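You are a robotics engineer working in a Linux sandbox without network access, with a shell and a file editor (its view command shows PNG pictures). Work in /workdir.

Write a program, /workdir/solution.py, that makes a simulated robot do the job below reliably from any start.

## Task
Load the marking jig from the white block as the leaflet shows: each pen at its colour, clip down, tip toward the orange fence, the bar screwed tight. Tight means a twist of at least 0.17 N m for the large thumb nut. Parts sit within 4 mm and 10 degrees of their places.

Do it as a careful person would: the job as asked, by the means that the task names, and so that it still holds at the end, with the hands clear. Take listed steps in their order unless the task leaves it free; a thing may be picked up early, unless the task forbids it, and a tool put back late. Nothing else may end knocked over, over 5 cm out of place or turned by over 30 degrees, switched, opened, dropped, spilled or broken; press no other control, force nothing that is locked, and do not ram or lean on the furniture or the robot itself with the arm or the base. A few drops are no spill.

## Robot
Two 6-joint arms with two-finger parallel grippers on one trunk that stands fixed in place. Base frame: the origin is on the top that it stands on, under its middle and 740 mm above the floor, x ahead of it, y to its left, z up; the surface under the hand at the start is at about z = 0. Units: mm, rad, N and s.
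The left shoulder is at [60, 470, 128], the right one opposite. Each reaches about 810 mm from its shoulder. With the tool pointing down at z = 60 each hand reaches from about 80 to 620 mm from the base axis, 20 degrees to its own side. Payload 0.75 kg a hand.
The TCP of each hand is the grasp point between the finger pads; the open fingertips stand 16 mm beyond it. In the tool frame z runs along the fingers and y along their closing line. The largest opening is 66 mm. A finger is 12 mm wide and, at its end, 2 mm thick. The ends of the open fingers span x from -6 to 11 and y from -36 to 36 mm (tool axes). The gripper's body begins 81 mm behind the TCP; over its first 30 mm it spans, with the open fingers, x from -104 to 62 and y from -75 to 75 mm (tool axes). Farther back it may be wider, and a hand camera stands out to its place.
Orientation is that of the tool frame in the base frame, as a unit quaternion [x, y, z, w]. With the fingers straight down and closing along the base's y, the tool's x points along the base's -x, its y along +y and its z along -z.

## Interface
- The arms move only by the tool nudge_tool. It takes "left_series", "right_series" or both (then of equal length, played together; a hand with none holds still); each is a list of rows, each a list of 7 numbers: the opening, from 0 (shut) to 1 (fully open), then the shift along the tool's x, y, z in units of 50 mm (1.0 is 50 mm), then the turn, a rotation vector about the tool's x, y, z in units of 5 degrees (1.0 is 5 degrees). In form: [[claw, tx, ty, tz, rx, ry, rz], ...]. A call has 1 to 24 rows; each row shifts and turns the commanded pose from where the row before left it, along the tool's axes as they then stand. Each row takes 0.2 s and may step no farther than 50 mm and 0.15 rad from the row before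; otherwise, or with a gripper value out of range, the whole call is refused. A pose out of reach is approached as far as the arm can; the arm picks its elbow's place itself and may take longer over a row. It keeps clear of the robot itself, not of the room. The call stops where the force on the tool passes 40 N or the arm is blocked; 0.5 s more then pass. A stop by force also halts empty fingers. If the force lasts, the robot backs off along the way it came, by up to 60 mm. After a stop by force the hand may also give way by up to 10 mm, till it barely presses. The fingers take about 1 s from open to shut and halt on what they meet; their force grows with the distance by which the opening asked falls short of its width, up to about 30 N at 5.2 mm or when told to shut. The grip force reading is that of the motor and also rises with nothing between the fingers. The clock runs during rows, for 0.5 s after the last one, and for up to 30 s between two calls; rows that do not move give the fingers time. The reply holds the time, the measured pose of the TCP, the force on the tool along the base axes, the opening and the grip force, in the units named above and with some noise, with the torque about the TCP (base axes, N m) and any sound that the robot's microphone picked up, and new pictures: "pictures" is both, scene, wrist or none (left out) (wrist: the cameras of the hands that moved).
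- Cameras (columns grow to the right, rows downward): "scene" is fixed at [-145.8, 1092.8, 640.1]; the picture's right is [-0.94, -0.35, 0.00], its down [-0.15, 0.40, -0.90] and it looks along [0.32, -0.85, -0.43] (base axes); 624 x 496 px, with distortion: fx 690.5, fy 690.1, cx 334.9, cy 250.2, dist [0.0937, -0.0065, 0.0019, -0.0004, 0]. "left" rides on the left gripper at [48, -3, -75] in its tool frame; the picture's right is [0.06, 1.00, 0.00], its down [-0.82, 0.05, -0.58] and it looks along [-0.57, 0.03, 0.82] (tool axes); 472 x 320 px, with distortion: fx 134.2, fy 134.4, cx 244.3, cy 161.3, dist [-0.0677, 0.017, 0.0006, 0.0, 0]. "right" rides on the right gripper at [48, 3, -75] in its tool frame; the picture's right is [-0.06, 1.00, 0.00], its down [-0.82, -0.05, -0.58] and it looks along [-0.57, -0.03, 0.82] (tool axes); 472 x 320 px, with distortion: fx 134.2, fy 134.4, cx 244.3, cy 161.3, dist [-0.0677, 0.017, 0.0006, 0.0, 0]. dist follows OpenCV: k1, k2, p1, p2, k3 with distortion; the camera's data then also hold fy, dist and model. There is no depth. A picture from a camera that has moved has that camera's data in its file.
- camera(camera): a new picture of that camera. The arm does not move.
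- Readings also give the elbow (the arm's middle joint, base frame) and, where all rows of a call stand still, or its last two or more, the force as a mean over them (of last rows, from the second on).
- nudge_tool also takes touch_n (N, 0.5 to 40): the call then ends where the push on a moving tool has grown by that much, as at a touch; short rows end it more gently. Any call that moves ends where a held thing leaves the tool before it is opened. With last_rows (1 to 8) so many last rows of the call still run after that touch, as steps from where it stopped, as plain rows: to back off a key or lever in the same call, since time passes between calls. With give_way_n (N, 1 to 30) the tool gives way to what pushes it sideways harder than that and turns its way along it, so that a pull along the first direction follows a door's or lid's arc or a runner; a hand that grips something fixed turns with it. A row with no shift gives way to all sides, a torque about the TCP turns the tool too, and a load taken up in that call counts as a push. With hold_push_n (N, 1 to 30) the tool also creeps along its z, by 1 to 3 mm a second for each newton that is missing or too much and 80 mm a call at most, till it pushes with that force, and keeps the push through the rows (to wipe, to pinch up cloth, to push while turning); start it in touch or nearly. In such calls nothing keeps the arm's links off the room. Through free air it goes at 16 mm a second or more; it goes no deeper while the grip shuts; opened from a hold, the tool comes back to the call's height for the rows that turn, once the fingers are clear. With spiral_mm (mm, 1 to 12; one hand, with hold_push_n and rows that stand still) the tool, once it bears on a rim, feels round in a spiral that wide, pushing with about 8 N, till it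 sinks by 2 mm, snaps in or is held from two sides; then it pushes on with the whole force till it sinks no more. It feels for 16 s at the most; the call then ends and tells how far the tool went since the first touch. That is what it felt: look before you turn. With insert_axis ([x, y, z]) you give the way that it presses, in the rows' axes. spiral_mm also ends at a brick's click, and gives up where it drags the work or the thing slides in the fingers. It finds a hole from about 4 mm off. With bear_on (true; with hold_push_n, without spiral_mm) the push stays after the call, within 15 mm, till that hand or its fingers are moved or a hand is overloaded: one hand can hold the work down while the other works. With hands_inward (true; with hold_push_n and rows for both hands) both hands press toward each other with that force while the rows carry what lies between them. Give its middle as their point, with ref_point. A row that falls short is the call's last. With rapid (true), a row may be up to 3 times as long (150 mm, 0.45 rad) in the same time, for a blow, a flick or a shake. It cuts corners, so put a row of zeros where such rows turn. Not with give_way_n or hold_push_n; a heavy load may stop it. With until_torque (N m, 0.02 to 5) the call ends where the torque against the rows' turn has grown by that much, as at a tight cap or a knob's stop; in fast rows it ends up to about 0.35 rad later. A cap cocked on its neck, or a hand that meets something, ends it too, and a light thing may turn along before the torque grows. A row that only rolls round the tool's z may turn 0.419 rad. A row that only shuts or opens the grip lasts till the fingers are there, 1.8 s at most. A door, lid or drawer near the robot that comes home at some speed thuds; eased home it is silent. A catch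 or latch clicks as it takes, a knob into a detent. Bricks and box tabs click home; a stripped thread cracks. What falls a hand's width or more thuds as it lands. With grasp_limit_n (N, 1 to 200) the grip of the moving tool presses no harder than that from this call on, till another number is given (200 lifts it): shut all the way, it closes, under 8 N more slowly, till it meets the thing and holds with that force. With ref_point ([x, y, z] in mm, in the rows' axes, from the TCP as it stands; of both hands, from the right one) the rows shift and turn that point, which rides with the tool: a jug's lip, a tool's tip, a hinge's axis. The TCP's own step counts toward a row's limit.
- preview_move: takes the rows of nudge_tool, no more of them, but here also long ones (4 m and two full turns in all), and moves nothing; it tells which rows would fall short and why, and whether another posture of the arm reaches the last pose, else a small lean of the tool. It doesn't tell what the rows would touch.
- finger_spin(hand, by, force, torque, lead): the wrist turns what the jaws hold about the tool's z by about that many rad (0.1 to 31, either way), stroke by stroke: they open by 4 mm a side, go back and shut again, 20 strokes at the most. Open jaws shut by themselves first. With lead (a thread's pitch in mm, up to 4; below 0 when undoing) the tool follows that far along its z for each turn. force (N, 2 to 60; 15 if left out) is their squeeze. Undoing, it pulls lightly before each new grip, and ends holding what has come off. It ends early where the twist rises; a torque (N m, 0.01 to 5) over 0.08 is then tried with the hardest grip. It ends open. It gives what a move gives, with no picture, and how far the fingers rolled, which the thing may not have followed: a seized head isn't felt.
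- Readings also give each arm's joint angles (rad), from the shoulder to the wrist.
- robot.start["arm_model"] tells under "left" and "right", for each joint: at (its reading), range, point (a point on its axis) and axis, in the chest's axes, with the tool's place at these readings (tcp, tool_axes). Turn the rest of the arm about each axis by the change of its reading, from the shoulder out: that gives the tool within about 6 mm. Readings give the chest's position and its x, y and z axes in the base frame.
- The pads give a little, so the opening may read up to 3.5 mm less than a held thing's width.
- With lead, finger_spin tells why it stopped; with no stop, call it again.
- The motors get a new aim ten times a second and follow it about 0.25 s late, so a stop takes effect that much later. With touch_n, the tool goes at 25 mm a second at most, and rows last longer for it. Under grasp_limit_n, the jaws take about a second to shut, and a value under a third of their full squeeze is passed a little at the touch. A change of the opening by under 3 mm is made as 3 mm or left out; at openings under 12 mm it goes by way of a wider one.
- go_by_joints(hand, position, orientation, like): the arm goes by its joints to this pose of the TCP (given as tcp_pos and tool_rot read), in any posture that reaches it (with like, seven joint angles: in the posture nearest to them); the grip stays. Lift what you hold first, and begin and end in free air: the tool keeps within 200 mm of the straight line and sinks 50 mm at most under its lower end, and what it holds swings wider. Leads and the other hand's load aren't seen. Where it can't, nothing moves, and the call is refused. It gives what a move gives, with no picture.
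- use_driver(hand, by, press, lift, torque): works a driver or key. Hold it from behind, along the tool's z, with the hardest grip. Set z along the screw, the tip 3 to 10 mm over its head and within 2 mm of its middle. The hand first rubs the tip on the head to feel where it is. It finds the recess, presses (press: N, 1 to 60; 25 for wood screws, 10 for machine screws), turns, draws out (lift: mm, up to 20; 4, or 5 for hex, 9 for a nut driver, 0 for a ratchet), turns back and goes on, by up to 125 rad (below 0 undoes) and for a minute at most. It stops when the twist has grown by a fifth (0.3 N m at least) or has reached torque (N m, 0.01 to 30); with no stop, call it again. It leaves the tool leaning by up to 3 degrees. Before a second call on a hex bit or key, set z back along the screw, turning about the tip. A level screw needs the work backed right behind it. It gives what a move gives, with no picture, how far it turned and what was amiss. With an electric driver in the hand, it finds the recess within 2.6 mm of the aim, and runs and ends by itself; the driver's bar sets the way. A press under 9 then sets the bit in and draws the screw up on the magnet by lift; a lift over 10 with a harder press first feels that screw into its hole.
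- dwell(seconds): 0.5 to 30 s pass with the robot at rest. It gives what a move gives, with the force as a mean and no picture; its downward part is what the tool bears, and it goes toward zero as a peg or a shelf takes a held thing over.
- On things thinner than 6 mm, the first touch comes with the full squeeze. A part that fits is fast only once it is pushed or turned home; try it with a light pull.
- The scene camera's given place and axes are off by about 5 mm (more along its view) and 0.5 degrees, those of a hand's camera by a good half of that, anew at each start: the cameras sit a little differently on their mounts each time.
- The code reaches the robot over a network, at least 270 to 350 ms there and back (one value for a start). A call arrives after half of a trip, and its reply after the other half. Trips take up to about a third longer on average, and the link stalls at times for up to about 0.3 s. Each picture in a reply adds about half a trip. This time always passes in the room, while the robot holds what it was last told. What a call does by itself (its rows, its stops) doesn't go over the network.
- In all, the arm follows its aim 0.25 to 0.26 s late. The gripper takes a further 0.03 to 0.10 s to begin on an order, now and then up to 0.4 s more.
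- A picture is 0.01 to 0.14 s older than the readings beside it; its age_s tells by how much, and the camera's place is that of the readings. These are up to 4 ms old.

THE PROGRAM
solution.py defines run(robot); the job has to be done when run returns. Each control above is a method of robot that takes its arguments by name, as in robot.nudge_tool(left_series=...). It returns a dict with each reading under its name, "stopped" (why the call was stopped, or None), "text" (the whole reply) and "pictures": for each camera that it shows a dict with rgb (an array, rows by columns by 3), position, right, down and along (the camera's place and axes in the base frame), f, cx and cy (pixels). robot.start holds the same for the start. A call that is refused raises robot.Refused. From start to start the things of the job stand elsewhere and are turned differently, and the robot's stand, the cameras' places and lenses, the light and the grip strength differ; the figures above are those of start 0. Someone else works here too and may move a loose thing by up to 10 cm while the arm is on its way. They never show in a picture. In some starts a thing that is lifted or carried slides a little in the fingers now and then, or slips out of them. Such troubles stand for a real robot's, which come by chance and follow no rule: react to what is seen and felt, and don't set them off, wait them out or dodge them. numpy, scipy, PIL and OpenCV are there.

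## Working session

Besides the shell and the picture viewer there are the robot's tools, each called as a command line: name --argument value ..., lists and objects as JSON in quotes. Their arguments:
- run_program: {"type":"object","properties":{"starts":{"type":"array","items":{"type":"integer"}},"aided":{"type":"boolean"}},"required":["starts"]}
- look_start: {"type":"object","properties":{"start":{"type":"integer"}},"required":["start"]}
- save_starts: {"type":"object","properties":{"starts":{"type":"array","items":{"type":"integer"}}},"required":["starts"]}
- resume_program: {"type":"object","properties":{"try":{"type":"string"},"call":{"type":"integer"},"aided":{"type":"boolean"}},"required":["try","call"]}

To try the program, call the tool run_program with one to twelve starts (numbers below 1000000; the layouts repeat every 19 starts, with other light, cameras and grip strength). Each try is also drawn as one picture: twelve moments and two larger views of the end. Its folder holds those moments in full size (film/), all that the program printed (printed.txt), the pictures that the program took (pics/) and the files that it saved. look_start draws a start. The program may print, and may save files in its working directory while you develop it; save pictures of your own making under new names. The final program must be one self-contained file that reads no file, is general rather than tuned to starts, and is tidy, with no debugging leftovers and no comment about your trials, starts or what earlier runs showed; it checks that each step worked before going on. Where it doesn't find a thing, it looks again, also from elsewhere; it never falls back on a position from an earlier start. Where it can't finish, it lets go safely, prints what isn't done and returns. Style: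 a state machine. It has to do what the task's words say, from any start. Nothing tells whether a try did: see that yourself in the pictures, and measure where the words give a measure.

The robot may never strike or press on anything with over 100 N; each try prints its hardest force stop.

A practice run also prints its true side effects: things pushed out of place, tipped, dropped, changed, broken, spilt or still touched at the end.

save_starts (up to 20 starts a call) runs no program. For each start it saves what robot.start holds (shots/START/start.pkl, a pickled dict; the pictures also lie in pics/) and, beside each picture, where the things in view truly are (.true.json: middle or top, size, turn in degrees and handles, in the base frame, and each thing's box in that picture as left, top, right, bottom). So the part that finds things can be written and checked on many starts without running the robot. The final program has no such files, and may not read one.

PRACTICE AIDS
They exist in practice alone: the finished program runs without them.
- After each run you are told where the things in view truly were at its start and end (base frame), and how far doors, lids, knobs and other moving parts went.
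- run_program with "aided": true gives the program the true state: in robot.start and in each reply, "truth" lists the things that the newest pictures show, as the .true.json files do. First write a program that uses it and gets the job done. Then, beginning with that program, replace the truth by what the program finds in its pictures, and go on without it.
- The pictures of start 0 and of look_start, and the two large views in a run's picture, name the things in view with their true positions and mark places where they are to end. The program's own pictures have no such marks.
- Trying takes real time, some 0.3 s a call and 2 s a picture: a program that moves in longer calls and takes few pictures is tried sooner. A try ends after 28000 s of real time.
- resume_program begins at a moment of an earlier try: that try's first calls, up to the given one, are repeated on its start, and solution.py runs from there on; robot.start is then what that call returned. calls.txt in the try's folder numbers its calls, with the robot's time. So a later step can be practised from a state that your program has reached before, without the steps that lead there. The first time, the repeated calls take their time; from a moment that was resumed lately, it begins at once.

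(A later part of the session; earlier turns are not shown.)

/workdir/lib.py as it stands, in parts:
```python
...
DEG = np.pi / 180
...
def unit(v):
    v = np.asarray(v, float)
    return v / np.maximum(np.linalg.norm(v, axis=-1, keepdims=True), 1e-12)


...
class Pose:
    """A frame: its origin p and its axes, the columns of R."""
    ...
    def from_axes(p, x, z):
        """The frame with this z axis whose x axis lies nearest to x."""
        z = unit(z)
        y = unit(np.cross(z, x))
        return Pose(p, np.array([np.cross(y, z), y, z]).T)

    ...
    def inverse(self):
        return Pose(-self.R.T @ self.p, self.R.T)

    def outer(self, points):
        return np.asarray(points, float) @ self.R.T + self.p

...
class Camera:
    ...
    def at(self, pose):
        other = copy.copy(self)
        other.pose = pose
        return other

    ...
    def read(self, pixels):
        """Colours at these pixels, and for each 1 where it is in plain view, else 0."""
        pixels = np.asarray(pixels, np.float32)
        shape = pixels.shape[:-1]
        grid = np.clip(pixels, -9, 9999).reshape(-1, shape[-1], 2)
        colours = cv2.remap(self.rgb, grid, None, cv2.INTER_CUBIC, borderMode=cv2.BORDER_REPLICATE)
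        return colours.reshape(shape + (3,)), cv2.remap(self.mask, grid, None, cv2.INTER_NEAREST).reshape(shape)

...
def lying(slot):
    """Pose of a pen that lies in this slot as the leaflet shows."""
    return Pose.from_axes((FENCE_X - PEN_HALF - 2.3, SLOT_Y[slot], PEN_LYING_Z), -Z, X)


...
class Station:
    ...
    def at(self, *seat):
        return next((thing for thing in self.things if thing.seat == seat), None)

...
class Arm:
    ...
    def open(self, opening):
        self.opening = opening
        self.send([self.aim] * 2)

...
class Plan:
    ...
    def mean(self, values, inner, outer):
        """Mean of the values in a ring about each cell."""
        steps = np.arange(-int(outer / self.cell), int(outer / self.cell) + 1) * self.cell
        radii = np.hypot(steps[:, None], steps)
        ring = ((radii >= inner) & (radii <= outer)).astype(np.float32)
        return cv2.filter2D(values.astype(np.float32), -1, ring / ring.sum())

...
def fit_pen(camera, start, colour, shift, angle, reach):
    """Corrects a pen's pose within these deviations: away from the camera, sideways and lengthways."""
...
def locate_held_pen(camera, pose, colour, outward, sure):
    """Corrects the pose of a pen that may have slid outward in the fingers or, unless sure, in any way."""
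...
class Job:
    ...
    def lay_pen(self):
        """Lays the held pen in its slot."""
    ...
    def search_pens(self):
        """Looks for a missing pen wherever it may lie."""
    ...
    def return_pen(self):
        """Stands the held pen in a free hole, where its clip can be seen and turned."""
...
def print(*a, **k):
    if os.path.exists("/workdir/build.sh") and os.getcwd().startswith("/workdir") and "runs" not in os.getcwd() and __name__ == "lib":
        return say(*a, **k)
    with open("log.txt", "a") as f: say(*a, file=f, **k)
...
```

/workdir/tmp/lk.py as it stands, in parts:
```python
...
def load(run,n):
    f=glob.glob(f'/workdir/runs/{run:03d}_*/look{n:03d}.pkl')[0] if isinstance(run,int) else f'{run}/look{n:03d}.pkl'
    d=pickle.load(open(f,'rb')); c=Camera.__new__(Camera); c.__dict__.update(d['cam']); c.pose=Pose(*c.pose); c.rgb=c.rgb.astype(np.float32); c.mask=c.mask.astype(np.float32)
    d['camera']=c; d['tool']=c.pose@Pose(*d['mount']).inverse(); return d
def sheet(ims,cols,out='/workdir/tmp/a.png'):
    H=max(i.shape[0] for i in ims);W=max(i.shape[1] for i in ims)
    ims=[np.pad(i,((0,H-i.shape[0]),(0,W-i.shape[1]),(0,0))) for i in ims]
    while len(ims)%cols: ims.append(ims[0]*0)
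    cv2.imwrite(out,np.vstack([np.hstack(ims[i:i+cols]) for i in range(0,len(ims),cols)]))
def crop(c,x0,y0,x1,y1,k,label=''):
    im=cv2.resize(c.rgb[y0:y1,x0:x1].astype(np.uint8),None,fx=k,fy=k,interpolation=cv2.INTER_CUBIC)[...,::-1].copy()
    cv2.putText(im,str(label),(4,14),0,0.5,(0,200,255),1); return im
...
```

```bash
cd /workdir && sed -n 140,373p src/a_geometry.py
```

```text
        grid = np.clip(pixels, -9, 9999).reshape(-1, shape[-1], 2)
        colours = cv2.remap(self.rgb, grid, None, cv2.INTER_CUBIC, borderMode=cv2.BORDER_REPLICATE)
        return colours.reshape(shape + (3,)), cv2.remap(self.mask, grid, None, cv2.INTER_NEAREST).reshape(shape)

    def hide(self, outline, margin=4):
        """Masks the inside of a closed outline in space."""
        outline = np.asarray(outline, float)
        share = np.linspace(0, 1, 8, endpoint=False)[:, None]
        points = outline[:, None] + share * (np.roll(outline, -1, 0) - outline)[:, None]
        polygon = [self.project(points.reshape(-1, 3)).round().astype(np.int32)]
        self.mask = self.mask.copy()
        cv2.fillPoly(self.mask, polygon, 0)
        cv2.polylines(self.mask, polygon, True, 0, 2 * margin)

    def hide_prism(self, prism, margin=4):
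        local = self.pose.inner(prism.corners)
        if local[:, 2].min() > 1:
            hull = cv2.convexHull((local[:, :2] / local[:, 2:]).astype(np.float32), returnPoints=False)
            self.hide(prism.corners[hull[:, 0]], margin)


# ----------------------------------------------------------------------------- solid models

PAINT = dict(table=(205, 198, 203), plate=(112, 108, 120), white=(250, 243, 238), orange=(225, 120, 45),
             blue=(50, 80, 180), red=(205, 45, 55), green=(45, 140, 70), black=(50, 47, 50),
             grey=(165, 160, 170), steel=(150, 145, 152), chrome=(200, 192, 190),
             brass=(175, 135, 62), bar=(90, 87, 95), hole=(12, 12, 12),
             yellow=(228, 185, 42))
UNSHADED = ("blue", "red", "green", "black", "grey", "chrome", "brass", "bar")


class Prism:
    """A convex polygon swept along a vector and scaled. Its edges are "all", "top" (the far face's) or "none"."""

    def __init__(self, base, sweep, paint, edges="all", taper=1.0):
        near = np.array(base, float)
        far, following = near + sweep + (taper - 1) * (near - near.mean(0)), np.roll(near, -1, 0)
        self.corners = np.vstack([near, far])
        normals = unit(np.vstack([np.cross(following - near, far - near), [np.cross(*(near[1:3] - near[0]))] * 2]))
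        anchors = np.vstack([near, near[:1], far[:1]])
        self.normals = normals * np.sign(((anchors - self.corners.mean(0)) * normals).sum(1))[:, None]
        self.offsets = (self.normals * anchors).sum(1)
        self.paint = paint
        lines = np.concatenate([np.stack(ends, 1) for ends in
                                ((far, np.roll(far, -1, 0)), (near, following), (near, far))])
        self.edges = lines[:dict(all=len(lines), top=len(near), none=0)[edges]]

    def placed(self, pose):
        other = copy.copy(self)
        other.corners, other.edges = pose.outer(self.corners), pose.outer(self.edges)
        other.normals = self.normals @ pose.R.T
        other.offsets = self.offsets + other.normals @ pose.p
        return other


def box(xs, ys, zs, paint, edges="all"):
    base = [(xs[i], ys[j], zs[0]) for i, j in ((0, 0), (1, 0), (1, 1), (0, 1))]
    return Prism(base, Z * (zs[1] - zs[0]), paint, edges)


def post(x, y, radius, zs, paint, edges="all", sides=12, taper=1.0):
    radius *= 2 / (1 + np.cos(np.pi / sides))
    base = [(x, y, zs[0]) + radius * heading(2 * np.pi * i / sides) for i in range(sides)]
    return Prism(base, Z * (zs[1] - zs[0]), paint, edges, taper)


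class Edges:
    """Points on edges as a camera should see them, with the change of colour across each (0: any)."""

    def __init__(self, camera, points, directions, contrast=None):
        self.camera, self.points, self.contrast = camera, points, contrast
        self.pixels = camera.project(points)
        self.along = unit(camera.project(points + 0.1 * unit(directions)) - self.pixels)
        self.across = self.along[:, ::-1] * (-1, 1)

    def subset(self, keep):
        other = copy.copy(self)
        for name in ("points", "pixels", "along", "across", "contrast"):
            setattr(other, name, getattr(self, name)[keep])
        return other

    def slopes(self, pivot):
        """How far each edge moves across itself as all points shift and turn about the pivot."""
        gradient = np.stack([((self.camera.project(self.points + 0.05 * axis) - self.pixels) * self.across).sum(1)
                             for axis in (X, Y, Z)], 1) / 0.05
        return np.c_[gradient, np.cross(self.points - pivot, gradient)]

    def responses(self, reach):
        """Offsets across the edges, half a pixel apart, and how well the picture steps there."""
        offsets = np.arange(-reach, reach + 0.1, 0.5)
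        line = self.pixels[:, None] + offsets[:, None] * self.across[:, None]
        reads = [self.camera.read(line + k * self.along[:, None]) for k in (-1, 0, 1)]
        steps = gaussian_filter1d(sum(r[0] for r in reads) / 3, 1.2, axis=1, order=1, mode="nearest") * 2
        signed = (steps * unit(self.contrast)[:, None]).sum(2)
        strength = np.where(self.contrast.any(1)[:, None], signed, np.linalg.norm(steps, axis=2)) / np.sqrt(3)
        return offsets, strength * reads[1][1]


class Solids:
    """Prisms that hide one another; only those of `subject` give edges."""

    def __init__(self, subject, others=()):
        prisms = list(subject) + list(others)
        counts = [len(p.normals) for p in prisms]
        self.normals = np.vstack([p.normals for p in prisms]).astype(np.float32)
        self.offsets = np.concatenate([p.offsets for p in prisms]).astype(np.float32)
        self.first = np.cumsum([0] + counts[:-1])
        self.owner = np.repeat(np.arange(len(prisms)), counts)
        self.low, self.high = (np.array([end(p.corners, 0) for p in prisms]) for end in (np.min, np.max))
        shade = np.interp(self.normals[:, 2], [-1, 0, 0.7, 1], [0.4, 0.6, 0.88, 1])
        shade[np.array([p.paint in UNSHADED for p in prisms])[self.owner]] = 0.95
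        self.colours = np.array([PAINT[p.paint] for p in prisms])[self.owner] * shade[:, None]
        self.lines = np.concatenate([p.edges for p in subject])
        self.line_owner = np.repeat(np.arange(len(subject)), [len(p.edges) for p in subject])

    def cast(self, origin, rays):
        """For each ray the distance to the first prism, that prism and the face it meets."""
        slant = rays.astype(np.float32) @ self.normals.T
        slant[np.abs(slant) < 1e-7] = 1e-7
        reach = (self.offsets - origin.astype(np.float32) @ self.normals.T) / slant
        entries = np.where(slant < 0, reach, -1e9)
        enter = np.maximum.reduceat(entries, self.first, 1)
        leave = np.minimum.reduceat(np.where(slant > 0, reach, 1e9), self.first, 1)
        enter = np.where((enter <= leave) & (enter > 0), enter, 1e9)
        prism = enter.argmin(1)
        return enter.min(1), prism, np.where(self.owner == prism[:, None], entries, -2e9).argmax(1)

    def heights(self, places):
        """Height of the surface at each place; what stands higher than the block is left aside."""
        return np.maximum(50 - self.cast(places * (1, 1, 0) + 50 * Z, np.tile(-Z, (len(places), 1)))[0], 0)

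    def clearance(self, points):
        """A lower bound of each point's distance from the prisms, 30 at most; below 0 inside one."""
        near = ((points.min(0) < self.high + 30) & (points.max(0) > self.low - 30)).all(1)[self.owner]
        first = np.flatnonzero(np.diff(self.owner[near], prepend=-1))
        heights = self.normals[near] @ points.T.astype(np.float32) - self.offsets[near, None]
        return np.maximum.reduceat(heights, first).min(0, initial=30)

    def edges(self, camera, gap):
        """The visible edges that stand out, sampled about `gap` pixels apart."""
        eye = camera.pose.p
        starts, spans = self.lines[:, 0], self.lines[:, 1] - self.lines[:, 0]
        ranges = np.maximum(np.linalg.norm(starts + spans / 2 - eye, axis=1), 30)
        counts = np.minimum(np.linalg.norm(spans, axis=1) * camera.focal[0] / ranges / gap + 0.7, 80).astype(int)
        line = np.repeat(np.arange(len(counts)), counts)
        share = (np.arange(len(line)) - np.repeat(np.cumsum(counts) - counts, counts) + 0.5) / counts[line]
        points = starts[line] + share[:, None] * spans[line]
        pixels = camera.project(points)
        keep = (camera.read(pixels)[1] > 0) & (np.abs(pixels / camera.mask.shape[::-1] - 0.5) < 0.488).all(1)
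        line, points = line[keep], points[keep]
        edges = Edges(camera, points, spans[line])
        ranges = np.linalg.norm(points - eye, axis=1)
        hits = [self.cast(eye, camera.rays(edges.pixels + k * edges.across)) for k in (-1.3, -0.15, 0.15, 1.3)]
        own = [(prism == self.line_owner[line]) & (np.abs(far - ranges) < 3) for far, prism, _ in hits[1:3]]
        unhidden = np.minimum(hits[1][0], hits[2][0]) > ranges - 3
        colours = [self.colours[face] for _, _, face in hits]
        edges.contrast = colours[2] - colours[1]
        size = np.linalg.norm(edges.contrast, axis=1) / np.sqrt(3)
        even = np.maximum(np.abs(colours[0] - colours[1]), np.abs(colours[3] - colours[2])).max(1) < 0.4 * size
        return edges.subset((own[0] | own[1]) & unhidden & even & (size > 28)
                            & (np.maximum(hits[0][0], hits[3][0]) < 1e8))


class Match:
    """Finds the rigid step that lays model edges on a picture's edges.

    `sample(step, gap)` gives the edges after a step and the pivot that they turn about. The result is
    `step` with its covariance `cov`, the number of edge points `count` and the share `good` that fit.
    """

    def __init__(self, sample, prior, reach=0):
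        self.step, self.cov, self.count, self.good = np.zeros(6), prior, 0, 0.0
        self.prior = prior
        if reach:
            self.search(*sample(self.step, 7), reach)
        for width in (3, 1.5, 1):
            self.refine(*sample(self.step, 4), width)

    def search(self, edges, pivot, reach):
        """Random search over the prior, narrowing from blurred to sharp responses."""
        if len(edges.points) < 8:
            return
        slopes = edges.slopes(pivot)
        offsets, responses = edges.responses(reach)
        responses = np.clip(responses / 12, 0, 1)
        chance, cov = np.random.default_rng(0), self.prior
        for blur in (6, 4, 2.6, 1.6):
            ridges = (gaussian_filter1d(responses, blur, axis=1, mode="constant")
                      - 0.7 * gaussian_filter1d(responses, 3 * blur, axis=1, mode="constant"))
            steps = np.vstack([self.step, self.step + chance.normal(size=(3000, 6)) @ np.linalg.cholesky(cov).T])
            columns = np.clip(((steps @ slopes.T + reach) * 2).round().astype(int), 0, len(offsets) - 1)
            best = steps[np.argsort(-ridges[np.arange(len(slopes)), columns].mean(1))[:25]]
            self.step, cov = best[0], np.cov(best.T) + 1e-3 * self.prior

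    def refine(self, edges, pivot, width):
        """Robust least squares on the strongest response near each edge point."""
        self.count, self.good = len(edges.points), 0.0
        if self.count < 8:
            return
        slopes = edges.slopes(pivot)
        offsets, responses = edges.responses(7)
        inner = responses[:, 1:-1]
        peaks = np.sqrt(np.abs(inner)) * ((inner >= responses[:, :-2]) & (inner > responses[:, 2:]) & (inner > 3.5))
        rows, stiffness, step = np.arange(self.count), np.linalg.inv(self.prior), np.zeros(6)
        for _ in range(5):
            scores = peaks * np.exp(-0.5 * ((offsets[1:-1] - (slopes @ step)[:, None]) / width) ** 2)
            k = scores.argmax(1) + 1
            a, b, c = responses[rows, k - 1], responses[rows, k], responses[rows, k + 1]
            misses = offsets[k] + 0.25 * (a - c) / np.minimum(a - 2 * b + c, -1e-6) - slopes @ step
            weights = 4 * (scores.max(1) > 0) * np.clip(b / 15, 0, 1) / (1 + (misses / (0.35 * width)) ** 2)
            self.cov = np.linalg.inv((slopes.T * weights) @ slopes + stiffness)
            step += self.cov @ ((slopes.T * weights) @ misses - stiffness @ (self.step + step))
        self.step = self.step + step
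        self.good = ((np.abs(misses) < 0.7) & (weights > 0)).mean()


def locate_camera(camera, sample, prior, reach):
    """Corrects the camera's pose by the edges that `sample(camera, gap)` gives."""
    def view(step, gap):
        seen = camera.at(camera.pose.nudged(-step))
        return sample(seen, gap), seen.pose.p

    match = Match(view, prior, reach)
    return camera.at(camera.pose.nudged(-match.step)), match


def locate_thing(camera, shape, pose, others, prior, reach):
    """Corrects the pose of a thing of this shape that lies among other prisms."""
    def view(step, gap):
        place = pose.nudged(step)
        return Solids([p.placed(place) for p in shape], others).edges(camera, gap * 0.6), place.p

    match = Match(view, prior, reach)
    return pose.nudged(match.step), match
```

```bash
cd /workdir && grep -l "== return_pen" runs/*/log.txt | wc -l; for f in $(grep -l "== return_pen" runs/0[234]*/log.txt); do awk -v f=$f '/^==/{s=$2} s=="return_pen" && /^look|hold/{printf "%s ", ($1=="look") ? "\n" substr(f,6,14) " " $2 " " substr($0,index($0,"HELD")) : $0}' $f; done | cut -c1-140 | tail -90; grep -c "does not lie right" runs/0[234]*/log.txt | grep -v ":0"
```

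```text
18

020_start57/lo 80 HELD pen [ 5.31  0.16 -3.74] tilt 89 yaw 88.0    hold [ 6.89 -0.   -5.67] -2.6 0.69 
020_start57/lo 81 HELD pen [-1.7   1.24  1.46] tilt 1 yaw 103.0    hold [ 0.14 -0.   -0.65] 0.4 0.72 
020_start58/lo 77 HELD pen [ 0.89 -0.87  0.82] tilt 93 yaw -155.0    hold [ 2.07 -0.   -1.25] -2.7 0.52 
020_start58/lo 78 HELD pen [-0.55 -1.16  1.75] tilt 0 yaw 73.0    hold [-0.84  0.   -0.22] 1.0 0.64 
020_start63/lo 67 HELD pen [ 4.84 -0.98 -0.96] tilt 90 yaw -92.0    hold [ 2.49 -0.   -8.14] 7.0 0.69 
020_start63/lo 68 HELD pen [ 2.3  -0.17  6.63] tilt 7 yaw 86.0    hold [ 2.32 -0.    1.57] -3.0 0.74 
030_start84/lo 35 HELD pen [-1.6   1.7   4.38] tilt 82 yaw -107.0    hold [-0.7  -0.    3.37] -0.0 0.8 
030_start84/lo 36 HELD pen [-1.21  2.49  0.21] tilt 0 yaw 141.0    hold [-0.07 -0.    0.12] 0.6 0.82 
030_start85/lo 15 HELD pen [27.61  0.6  21.56] tilt 1 yaw 106.0    hold [1.57 0.   1.6 ] -0.1 0.6 
030_start85/lo 16 HELD pen [25.48  1.07 20.9 ] tilt 1 yaw 106.0    hold [-0.93 -0.    1.58] 3.0 0.54 
030_start85/lo 59 HELD pen [-0.55  1.14 -2.87] tilt 81 yaw -42.0    hold [-1.69  0.   -1.35] -0.2 0.87 
030_start85/lo 60 HELD pen [ 1.91 -0.31 -1.56] tilt 0 yaw -107.0    hold [ 0.24 -0.    0.04] 0.1 0.88 
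030_start87/lo 62 HELD pen [ 1.69 -0.24 -1.57] tilt 91 yaw -101.0    hold [ 2.49 -0.   -4.02] 1.0 0.81 
030_start87/lo 63 HELD pen [0.03 0.62 2.95] tilt 0 yaw 85.0    hold [-0.2  -0.   -0.21] 0.3 0.88 
030_start88/lo 39 HELD pen [-0.04 -2.78  1.63] tilt 82 yaw -8.0    hold [-0.52  0.    1.49] 0.4 0.72 
030_start88/lo 40 HELD pen [-0.39 -2.09 -0.2 ] tilt 0 yaw 6.0    hold [ 0.25 -0.    0.14] -0.1 0.78 
033_start86/lo 58 HELD pen [3.28 1.47 1.38] tilt 104 yaw 87.0    hold [ 3.29 -0.   -2.99] 2.1 0.66 
033_start86/lo 59 HELD pen [-0.67  1.42  5.39] tilt 2 yaw 163.0    hold [-0.13  0.    3.27] -2.1 0.79 
034_start87/lo 20 HELD pen [ 0.94 -1.01 -3.68] tilt 88 yaw -56.0    hold [-3.65  0.   -1.55] 8.4 0.57 
034_start87/lo 21 HELD pen [ 5.5  -2.76 -0.67] tilt 8 yaw 71.0    hold [ 4.26 -0.   -2.18] -5.2 0.71 
035_start97/lo 29 HELD pen [-0.78 -1.14  0.19] tilt 87 yaw -84.0    hold [ 0.04 -0.   -1.09] 0.5 0.75 
035_start97/lo 30 HELD pen [-1.95 -1.01  1.12] tilt 0 yaw 54.0    hold [-0.52 -0.   -1.3 ] 1.6 0.8 
035_start98/lo 52 HELD pen [-0.75  0.46 -2.65] tilt 88 yaw 83.0    hold [-0.04 -0.   -4.18] 6.7 0.74 
035_start98/lo 53 HELD pen [-0.15  0.79  1.91] tilt 0 yaw 107.0    hold [0.16 0.   0.29] -0.2 0.86 
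036_start110/l 46 HELD pen [-3.2  -1.72 -2.19] tilt 88 yaw 85.0    hold [ 3.22  0.   -0.83] -6.5 0.74 
036_start110/l 47 HELD pen [-7.67 -1.48 -2.03] tilt 177 yaw 56.0    hold [ 0.31 -0.    0.18] -0.6 0.67 
036_start110/l 66 HELD pen [-1.11  0.13  1.11] tilt 1 yaw -99.0    hold [ 0.83 -0.   -0.56] -0.2 0.73 
036_start110/l 67 HELD pen [-0.72  0.36  1.36] tilt 1 yaw -99.0    hold [ 0.88 -0.   -0.61] -0.2 0.75 
040_start142/l 74 HELD pen [ 0.05 -0.72  6.63] tilt 94 yaw -171.0    hold [-4.5  -0.    1.24] 9.5 0.69 
040_start142/l 75 HELD pen [ 5.54 -0.9   5.12] tilt 7 yaw 74.0    hold [ 0.96 -0.    0.09] -1.0 0.79 
040_start142/l 117 HELD pen [-0.36 -0.91  3.57] tilt 90 yaw -85.0    hold [-4.45 -0.   -1.72] 10.3 0.74 
040_start142/l 118 HELD pen [ 5.09 -0.67  6.22] tilt 7 yaw 87.0    hold [ 5.48 -0.    3.19] -6.7 0.82 
040_start142/l 251 HELD pen [ 1.98 -0.27 -1.26] tilt 91 yaw -112.0    hold [ 2.86  0.   -3.52] 3.4 0.76 
040_start142/l 252 HELD pen [-0.73 -0.63  3.66] tilt 0 yaw 80.0    hold [-0.13 -0.    0.71] 0.1 0.78 
runs/020_start57/log.txt:1
runs/020_start58/log.txt:1
runs/035_start97/log.txt:1
runs/035_start98/log.txt:1
runs/036_start110/log.txt:1
runs/040_start142/log.txt:1
```

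```bash
cd /workdir && cat > tmp/t22.py <<'EOF'
import sys; sys.path.insert(0,'/workdir/tmp')
from lk import *
import re, lib
def episodes():
    out=[]
    for f in sorted(glob.glob('/workdir/runs/0[234]*/log.txt')):
        txt=open(f).read(); d=f[:-8]
        for m in re.finditer(r'== return_pen.*?(?=\n==)',txt,re.S):
            ns=[int(x) for x in re.findall(r'look (\d+) ',m.group(0))]
            if not ns: continue
            try: Ds=[load(d,n) for n in ns[:2]]
            except Exception as e: continue
            D=Ds[0]
            if not D['truth'] or not D['held']: continue
            held=Pose(D['held'][1],D['held'][2]); bel=D['tool']@held
            t=min([t for t in D['truth'] if 'pen' in t['name']],key=lambda t:np.linalg.norm(t['centre']-bel.p))
            if np.linalg.norm(t['centre']-bel.p)>15 or t['tilt']<60 or t['tilt']>120: continue
            a=bel.R[:,2]; h=unit(a*(1,1,0)); up=(t['tilt']-90)*DEG
            true=D['tool'].inverse()@Pose.from_axes(t['centre'],bel.R[:,0],h*np.cos(up)+Z*np.sin(up))
            out.append((d[-12:],ns,Ds,held,true,D['held'][3]))
    return out
def err(p,true):
    tip=lambda q:q.outer((0,0,70)); n=np.cross(Y,true.R[:,2])
    return float((tip(p)-tip(true))@n), float(np.degrees(np.arcsin(p.R[:,2]@n))), float((tip(p)-tip(true))@true.R[:,2])
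if __name__=='__main__':
    for name,ns,Ds,held,true,col in episodes():
        row=[]
        for D in Ds:
            c=D['camera'].at(Pose(*D['mount']))
            p,m=locate_held_pen(c,held,col,Z,False)
            p2,m2=fit_pen(c,true,col,(2,0.4,2),(0.4,2.5),0)
            row.append(f"wide {np.round(err(p,true),1)} {m.good:.2f} fromtrue {np.round(err(p2,true),1)} {m2.good:.2f}")
        print(name,col,'prior',np.round(err(held,true),1),'|',' | '.join(row))
EOF
python3 tmp/t22.py
```

```text
/020_start57 grey prior [-0.9  4.1 -2.7] | wide [ 9.6  8.4 -5.3] 0.68 fromtrue [2.9 0.8 0.2] 0.64 | wide [ 6.1  2.6 -0.7] 0.72 fromtrue [ 5.5  1.9 -0.3] 0.70
/020_start58 grey prior [ 3.9  2.7 -1.1] | wide [5.  0.7 0.4] 0.57 fromtrue [ 3.4  0.7 -0.6] 0.41 | wide [ 3.6  0.8 -0.7] 0.66 fromtrue [ 3.8  1.2 -0.9] 0.60
/020_start63 grey prior [-1.3  0.2 -4.9] | wide [ 8.4  3.  -0.6] 0.70 fromtrue [ 9.   3.4 -0.7] 0.72 | wide [ 6.8  2.4 -0.6] 0.72 fromtrue [ 1.1 -0.4  0.3] 0.64
/030_start84 blue prior [ 4.6 -0.1 -0.8] | wide [ 1.3 -0.1  0.2] 0.80 fromtrue [ 1.  -0.4  0.3] 0.73 | wide [1.9 0.5 0.2] 0.82 fromtrue [2.2 0.9 0.1] 0.78
/030_start85 red prior [-1.9  0.1  2.1] | wide [-1.8 -0.1 -0. ] 0.87 fromtrue [-1.7 -0.1 -0. ] 0.82 | wide [-2.3 -0.6  0.5] 0.88 fromtrue [-1.5 -0.   0.2] 0.86
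/030_start87 green prior [-2.6 -0.6 -0.5] | wide [ 3.3  0.3 -0.3] 0.81 fromtrue [ 3.4  0.4 -0.3] 0.81 | wide [ 3.7  0.6 -0.6] 0.88 fromtrue [ 3.4  0.3 -0.4] 0.87
/030_start88 blue prior [ 2.1  0.4 -0.9] | wide [-1.8 -1.2  0.3] 0.75 fromtrue [-0.8 -0.7  0.2] 0.63 | wide [ 0.8  0.6 -0.2] 0.77 fromtrue [ 0.5  0.3 -0.1] 0.73
/033_start86 grey prior [ 1.   1.3 -3.4] | wide [ 8.   3.8 -1.8] 0.66 fromtrue [ 2.8 -0.5  1.6] 0.62 | wide [ 2.5  1.4 -0.5] 0.79 fromtrue [ 1.8  0.8 -0.2] 0.75
/034_start87 grey prior [-3.3 -0.   1.5] | wide [ 7.1  8.8 -3.7] 0.58 fromtrue [-0.2 -0.1 -1.9] 0.48 | wide [ 2.5 -0.1  0.1] 0.75 fromtrue [ 4.1  1.1 -0.7] 0.69
/035_start97 blue prior [ 0.6 -0.2  0.6] | wide [ 0.1 -1.4  1. ] 0.74 fromtrue [2.3 0.4 0. ] 0.66 | wide [ 3.5  1.5 -0.5] 0.80 fromtrue [ 3.6  1.5 -0.5] 0.78
/035_start98 red prior [-8.6 -5.7  1.6] | wide [ 4.   1.4 -0. ] 0.72 fromtrue [3.4 1.  0.2] 0.68 | wide [2.3 0.4 0.7] 0.86 fromtrue [3.  0.8 0.4] 0.84
036_start110 blue prior [9.5 7.4 3.3] | wide [4.2 0.8 5.9] 0.74 fromtrue [-7.9 -2.6  3.6] 0.50 | wide [8.1 4.8 4.2] 0.68 fromtrue [ 1.9 -1.6  6.9] 0.65
040_start142 grey prior [ 3.9 -1.9 -3.2] | wide [12.5  7.8 -7.2] 0.70 fromtrue [ 7.8  5.2 -3.7] 0.70 | wide [ 3.2  0.2 -0.1] 0.85 fromtrue [ 5.5  2.3 -1. ] 0.78
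040_start142 grey prior [ 0.5 -2.7 -1.2] | wide [12.5  7.6 -6.4] 0.74 fromtrue [ 8.8  5.2 -4.2] 0.66 | wide [4.3 1.  0.3] 0.78 fromtrue [3.5 0.5 0.7] 0.75
040_start142 grey prior [-4.2 -2.1 -1.1] | wide [ 4.4  1.3 -0.1] 0.74 fromtrue [ 4.7  1.4 -0.2] 0.65 | wide [3.6 1.3 0.1] 0.78 fromtrue [3.6 1.3 0.1] 0.75
```

```bash
cd /workdir && sed -n '194,207p;375,396p' runs/040_start142/log.txt | cut -c1-170; python3 - <<'EOF'
import sys,re; sys.path.insert(0,'/workdir/tmp')
from lk import *
d='/workdir/runs/040_start142'
txt=open(d+'/log.txt').read()
ms=list(re.finditer(r'== search_pens.*?(?=\n==)',txt,re.S))
ns=[int(x) for x in re.findall(r'look (\d+) ',ms[3].group(0))]; print(ns)
sheet([crop(load(d,n)['camera'],0,0,472,320,1.35,n) for n in ns[:4]],2)
EOF
```

```text
== search_pens t 729.9 calls 356 cpu 61 9
look 85 left t=736 n=391 good=0.86 tool [0.  0.7 0.8] [-0.   0.2  0.1] 
   stripe 0.6 [285.07 228.7   20.  ] 0
   stripe 0.48 [484.57  12.7   20.  ] 90
   stripe 0.35 [266.7  150.26  20.  ] 178
look 86 left t=746 n=555 good=0.88 tool [ 0.7 -0.5  0.1] [-0.2  0.3 -0.1] 
   stripe 0.09 [261.19 283.34  20.  ] 178
look 87 left t=756 n=357 good=0.80 tool [-0.2  1.1 -1.2] [-0.1  0.1  0.1] 
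   stripe 0.68 [492.1   20.57  20.  ] 88
   stripe 0.18 [474.88 146.88  20.  ] 110
   stripe 0.11 [410.82  19.2   20.  ] 90
   pen grey [(0.58, -0.01), (0.47, -0.02), (0.51, 0.05), (0.75, -0.0), (0.52, 0.04), (0.57, 0.01)] [489.7   -5.68 -11.82] [-0.01 -1.   -0.  ] grey
   pen grey [(0.43, -0.08), (0.41, -0.0), (0.46, 0.07), (0.4, 0.06), (0.36, -0.01), (0.43, -0.02)] [473.1  164.88  39.52] [-0.23  0.94  0.26] grey
== lift_stray t 755.9 calls 367 cpu 66 9
== search_pens t 1221.1 calls 616 cpu 111 7
look 149 left t=1226 n=567 good=0.88 tool [1.2 0.8 0.3] [-0.1  0.3 -0. ] 
   stripe 0.78 [308.29 -95.33  20.  ] 0
   stripe 0.58 [344.29 227.17  20.  ] 0
   stripe 0.5 [483.79  44.17  20.  ] 90
look 150 right t=1236 n=574 good=0.80 tool [ 0.  -0.1 -0. ] [-0. -0. -0.] 
   stripe 0.44 [309.54 -89.58  20.  ] 0
   stripe 0.31 [ 306.54 -196.08   20.  ] 0
   stripe 0.11 [237.01 -95.08  20.  ] 148
   pen grey [(0.87, 0.42), (0.88, 0.4), (0.86, 0.4), (0.69, -0.39), (0.67, -0.38), (0.58, -0.27)] [312.23 -90.87  32.32] [ 1.    0.   -0.03] grey
   pen grey [(0.32, 0.07), (0.48, -0.04), (0.31, -0.0), (0.37, -0.02), (0.41, 0.07), (0.37, 0.02)] [ 299.18 -194.99    3.07] [-1.    0.05  0.09] grey
look 151 left t=1249 n=285 good=0.89 tool [-0.5 -0.1 -0.1] [ 0.  -0.1 -0.1] 
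   stripe 0.24 [430.49 348.33  20.  ] 36
   stripe 0.15 [348.63  96.47  20.  ] 92
   pen grey [(0.0, 0.12), (0.0, 0.16), (0.0, 0.04), (0.51, -0.17), (0.41, -0.2), (0.76, -0.1)] [438.98 376.27  10.53] [-0.55 -0.83  0.  ] None
look 152 left t=1257 n=342 good=0.80 tool [-0.1  0.9 -1.1] [-0.   0.2  0.1] 
   stripe 0.62 [492.36  38.49  20.  ] 88
   stripe 0.3 [490.36 163.65  20.  ] 94
   stripe 0.11 [411.54  49.17  20.  ] 90
   pen grey [(0.61, -0.01), (0.59, 0.03), (0.62, 0.0), (0.72, 0.0), (0.7, -0.02), (0.69, -0.01)] [488.94  24.6   -4.96] [-0.01 -1.   -0.01] grey
   pen grey [(0.42, 0.03), (0.42, -0.0), (0.45, 0.02), (0.38, 0.01), (0.41, 0.0), (0.46, -0.0)] [488.08 174.07   6.18] [-0.02  1.    0.07] grey
== lift_stray t 1256.7 calls 632 cpu 122 7
[149, 150, 151, 152]
```

View /workdir/tmp/a.png

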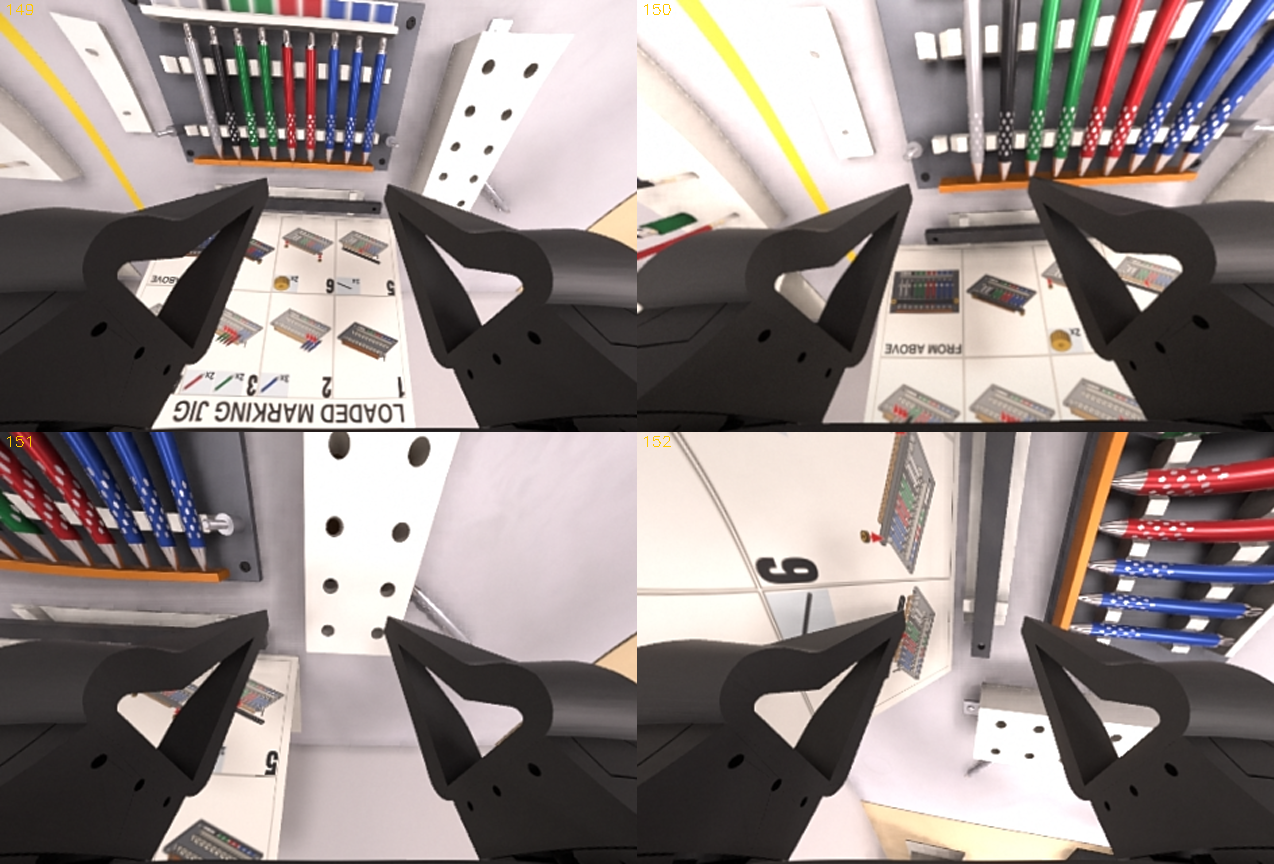

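```bash
cd /workdir && cat > tmp/t23.py <<'EOF'
# pens along the slot: believed vs true, before letting go and afterwards
import sys; sys.path.insert(0,'/workdir/tmp')
from lk import *
import re
rows=[]
for f in sorted(glob.glob('/workdir/runs/0[34]*/log.txt')):
    txt=open(f).read(); d=f[:-8]
    if int(d.split('/')[-1][:3])<33: continue
    for m in re.finditer(r'== lay_pen[^\n]* (\d)\n.*?(?=\n==)',txt,re.S):
        g=m.group(0); slot=int(m[1])
        a=re.findall(r'look (\d+) [^\n]*HELD',g); b=re.findall(r'look (\d+) [^\n]*\n   seat',g)
        if not a or not b: continue
        A,B=load(d,int(a[-1])),load(d,int(b[0]))
        if not A['truth']: continue
        near=lambda D,p:min([t for t in D['truth'] if 'pen' in t['name']],key=lambda t:np.linalg.norm(t['centre']-p))
        bel=A['tool']@Pose(A['held'][1],A['held'][2]); ta=near(A,bel.p); tb=near(B,lying(slot).p)
        rows.append((slot,*(ta['centre']-bel.p),ta['centre'][0],tb['centre'][0],tb['centre'][2],tb['tilt']))
        if 'not lie right' in g: print(d[-12:],slot,ta['centre'],tb['centre'],tb['tilt'])
R=np.array(rows); print(len(R))
for s in range(10):
    r=R[R[:,0]==s]; print(s,len(r),'true-believed',r[:,1:4].mean(0).round(2),r[:,1:4].std(0).round(2),'x above',r[:,4].mean().round(2),r[:,4].std().round(2),'x after',r[:,5].mean().round(2),r[:,5].std().round(2),r[:,5].min(),r[:,5].max())
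print(np.unique(R[:,5],return_counts=True))
EOF
python3 tmp/t23.py; grep -o "place[^}]*" shots/0/pics/*scene*.true.json | head -3; python3 -c "
import json,glob
j=json.load(open(glob.glob('/workdir/shots/1/pics/*scene*.true.json')[0])); print(j.keys()); print({t['name'] for t in j['things']})"
```

```text
/035_start97 1 [312.  93.  38.] [314.  91.  29.] 88
/035_start98 3 [312.  38.  37.] [313.  40.  29.] 88
036_start110 1 [312.  90.  39.] [313.  92.  29.] 88
040_start142 9 [ 313. -118.   40.] [ 314. -115.   30.] 94
522
0 51 true-believed [ 0.16  0.14 -1.8 ] [0.32 0.35 0.58] x above 311.98 0.54 x after 312.78 0.6 312.0 314.0
1 53 true-believed [ 0.19  0.14 -2.23] [0.35 0.44 0.58] x above 312.09 0.59 x after 312.85 0.71 311.0 314.0
2 52 true-believed [ 0.27  0.01 -2.42] [0.44 0.35 0.5 ] x above 312.23 0.58 x after 313.02 0.77 311.0 314.0
3 52 true-believed [ 0.26 -0.01 -2.18] [0.3  0.36 0.64] x above 312.02 0.5 x after 312.83 0.61 312.0 314.0
4 51 true-believed [ 0.46  0.09 -2.42] [0.36 0.32 0.57] x above 312.47 0.57 x after 312.98 0.7 311.0 314.0
5 51 true-believed [ 0.26  0.13 -2.33] [0.38 0.31 0.76] x above 312.22 0.57 x after 312.76 0.83 311.0 314.0
6 51 true-believed [ 0.31  0.16 -2.51] [0.35 0.37 0.48] x above 312.31 0.61 x after 312.84 0.87 311.0 314.0
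7 53 true-believed [ 0.14  0.1  -1.95] [0.3  0.28 0.7 ] x above 312.11 0.66 x after 312.55 0.88 310.0 314.0
8 53 true-believed [ 0.31  0.21 -2.37] [0.41 0.32 0.74] x above 312.17 0.67 x after 312.6 0.88 311.0 314.0
9 55 true-believed [ 0.38 -0.07 -3.36] [0.63 0.32 0.86] x above 312.38 0.75 x after 312.87 1.05 311.0 314.0
(array([310., 311., 312., 313., 314.]), array([  1,  29, 140, 251, 101]))
dict_keys(['time_s', 'things'])
{'clamp bar', 'leaflet', 'ink refill', 'large thumb nut', 'thick pen'}
```

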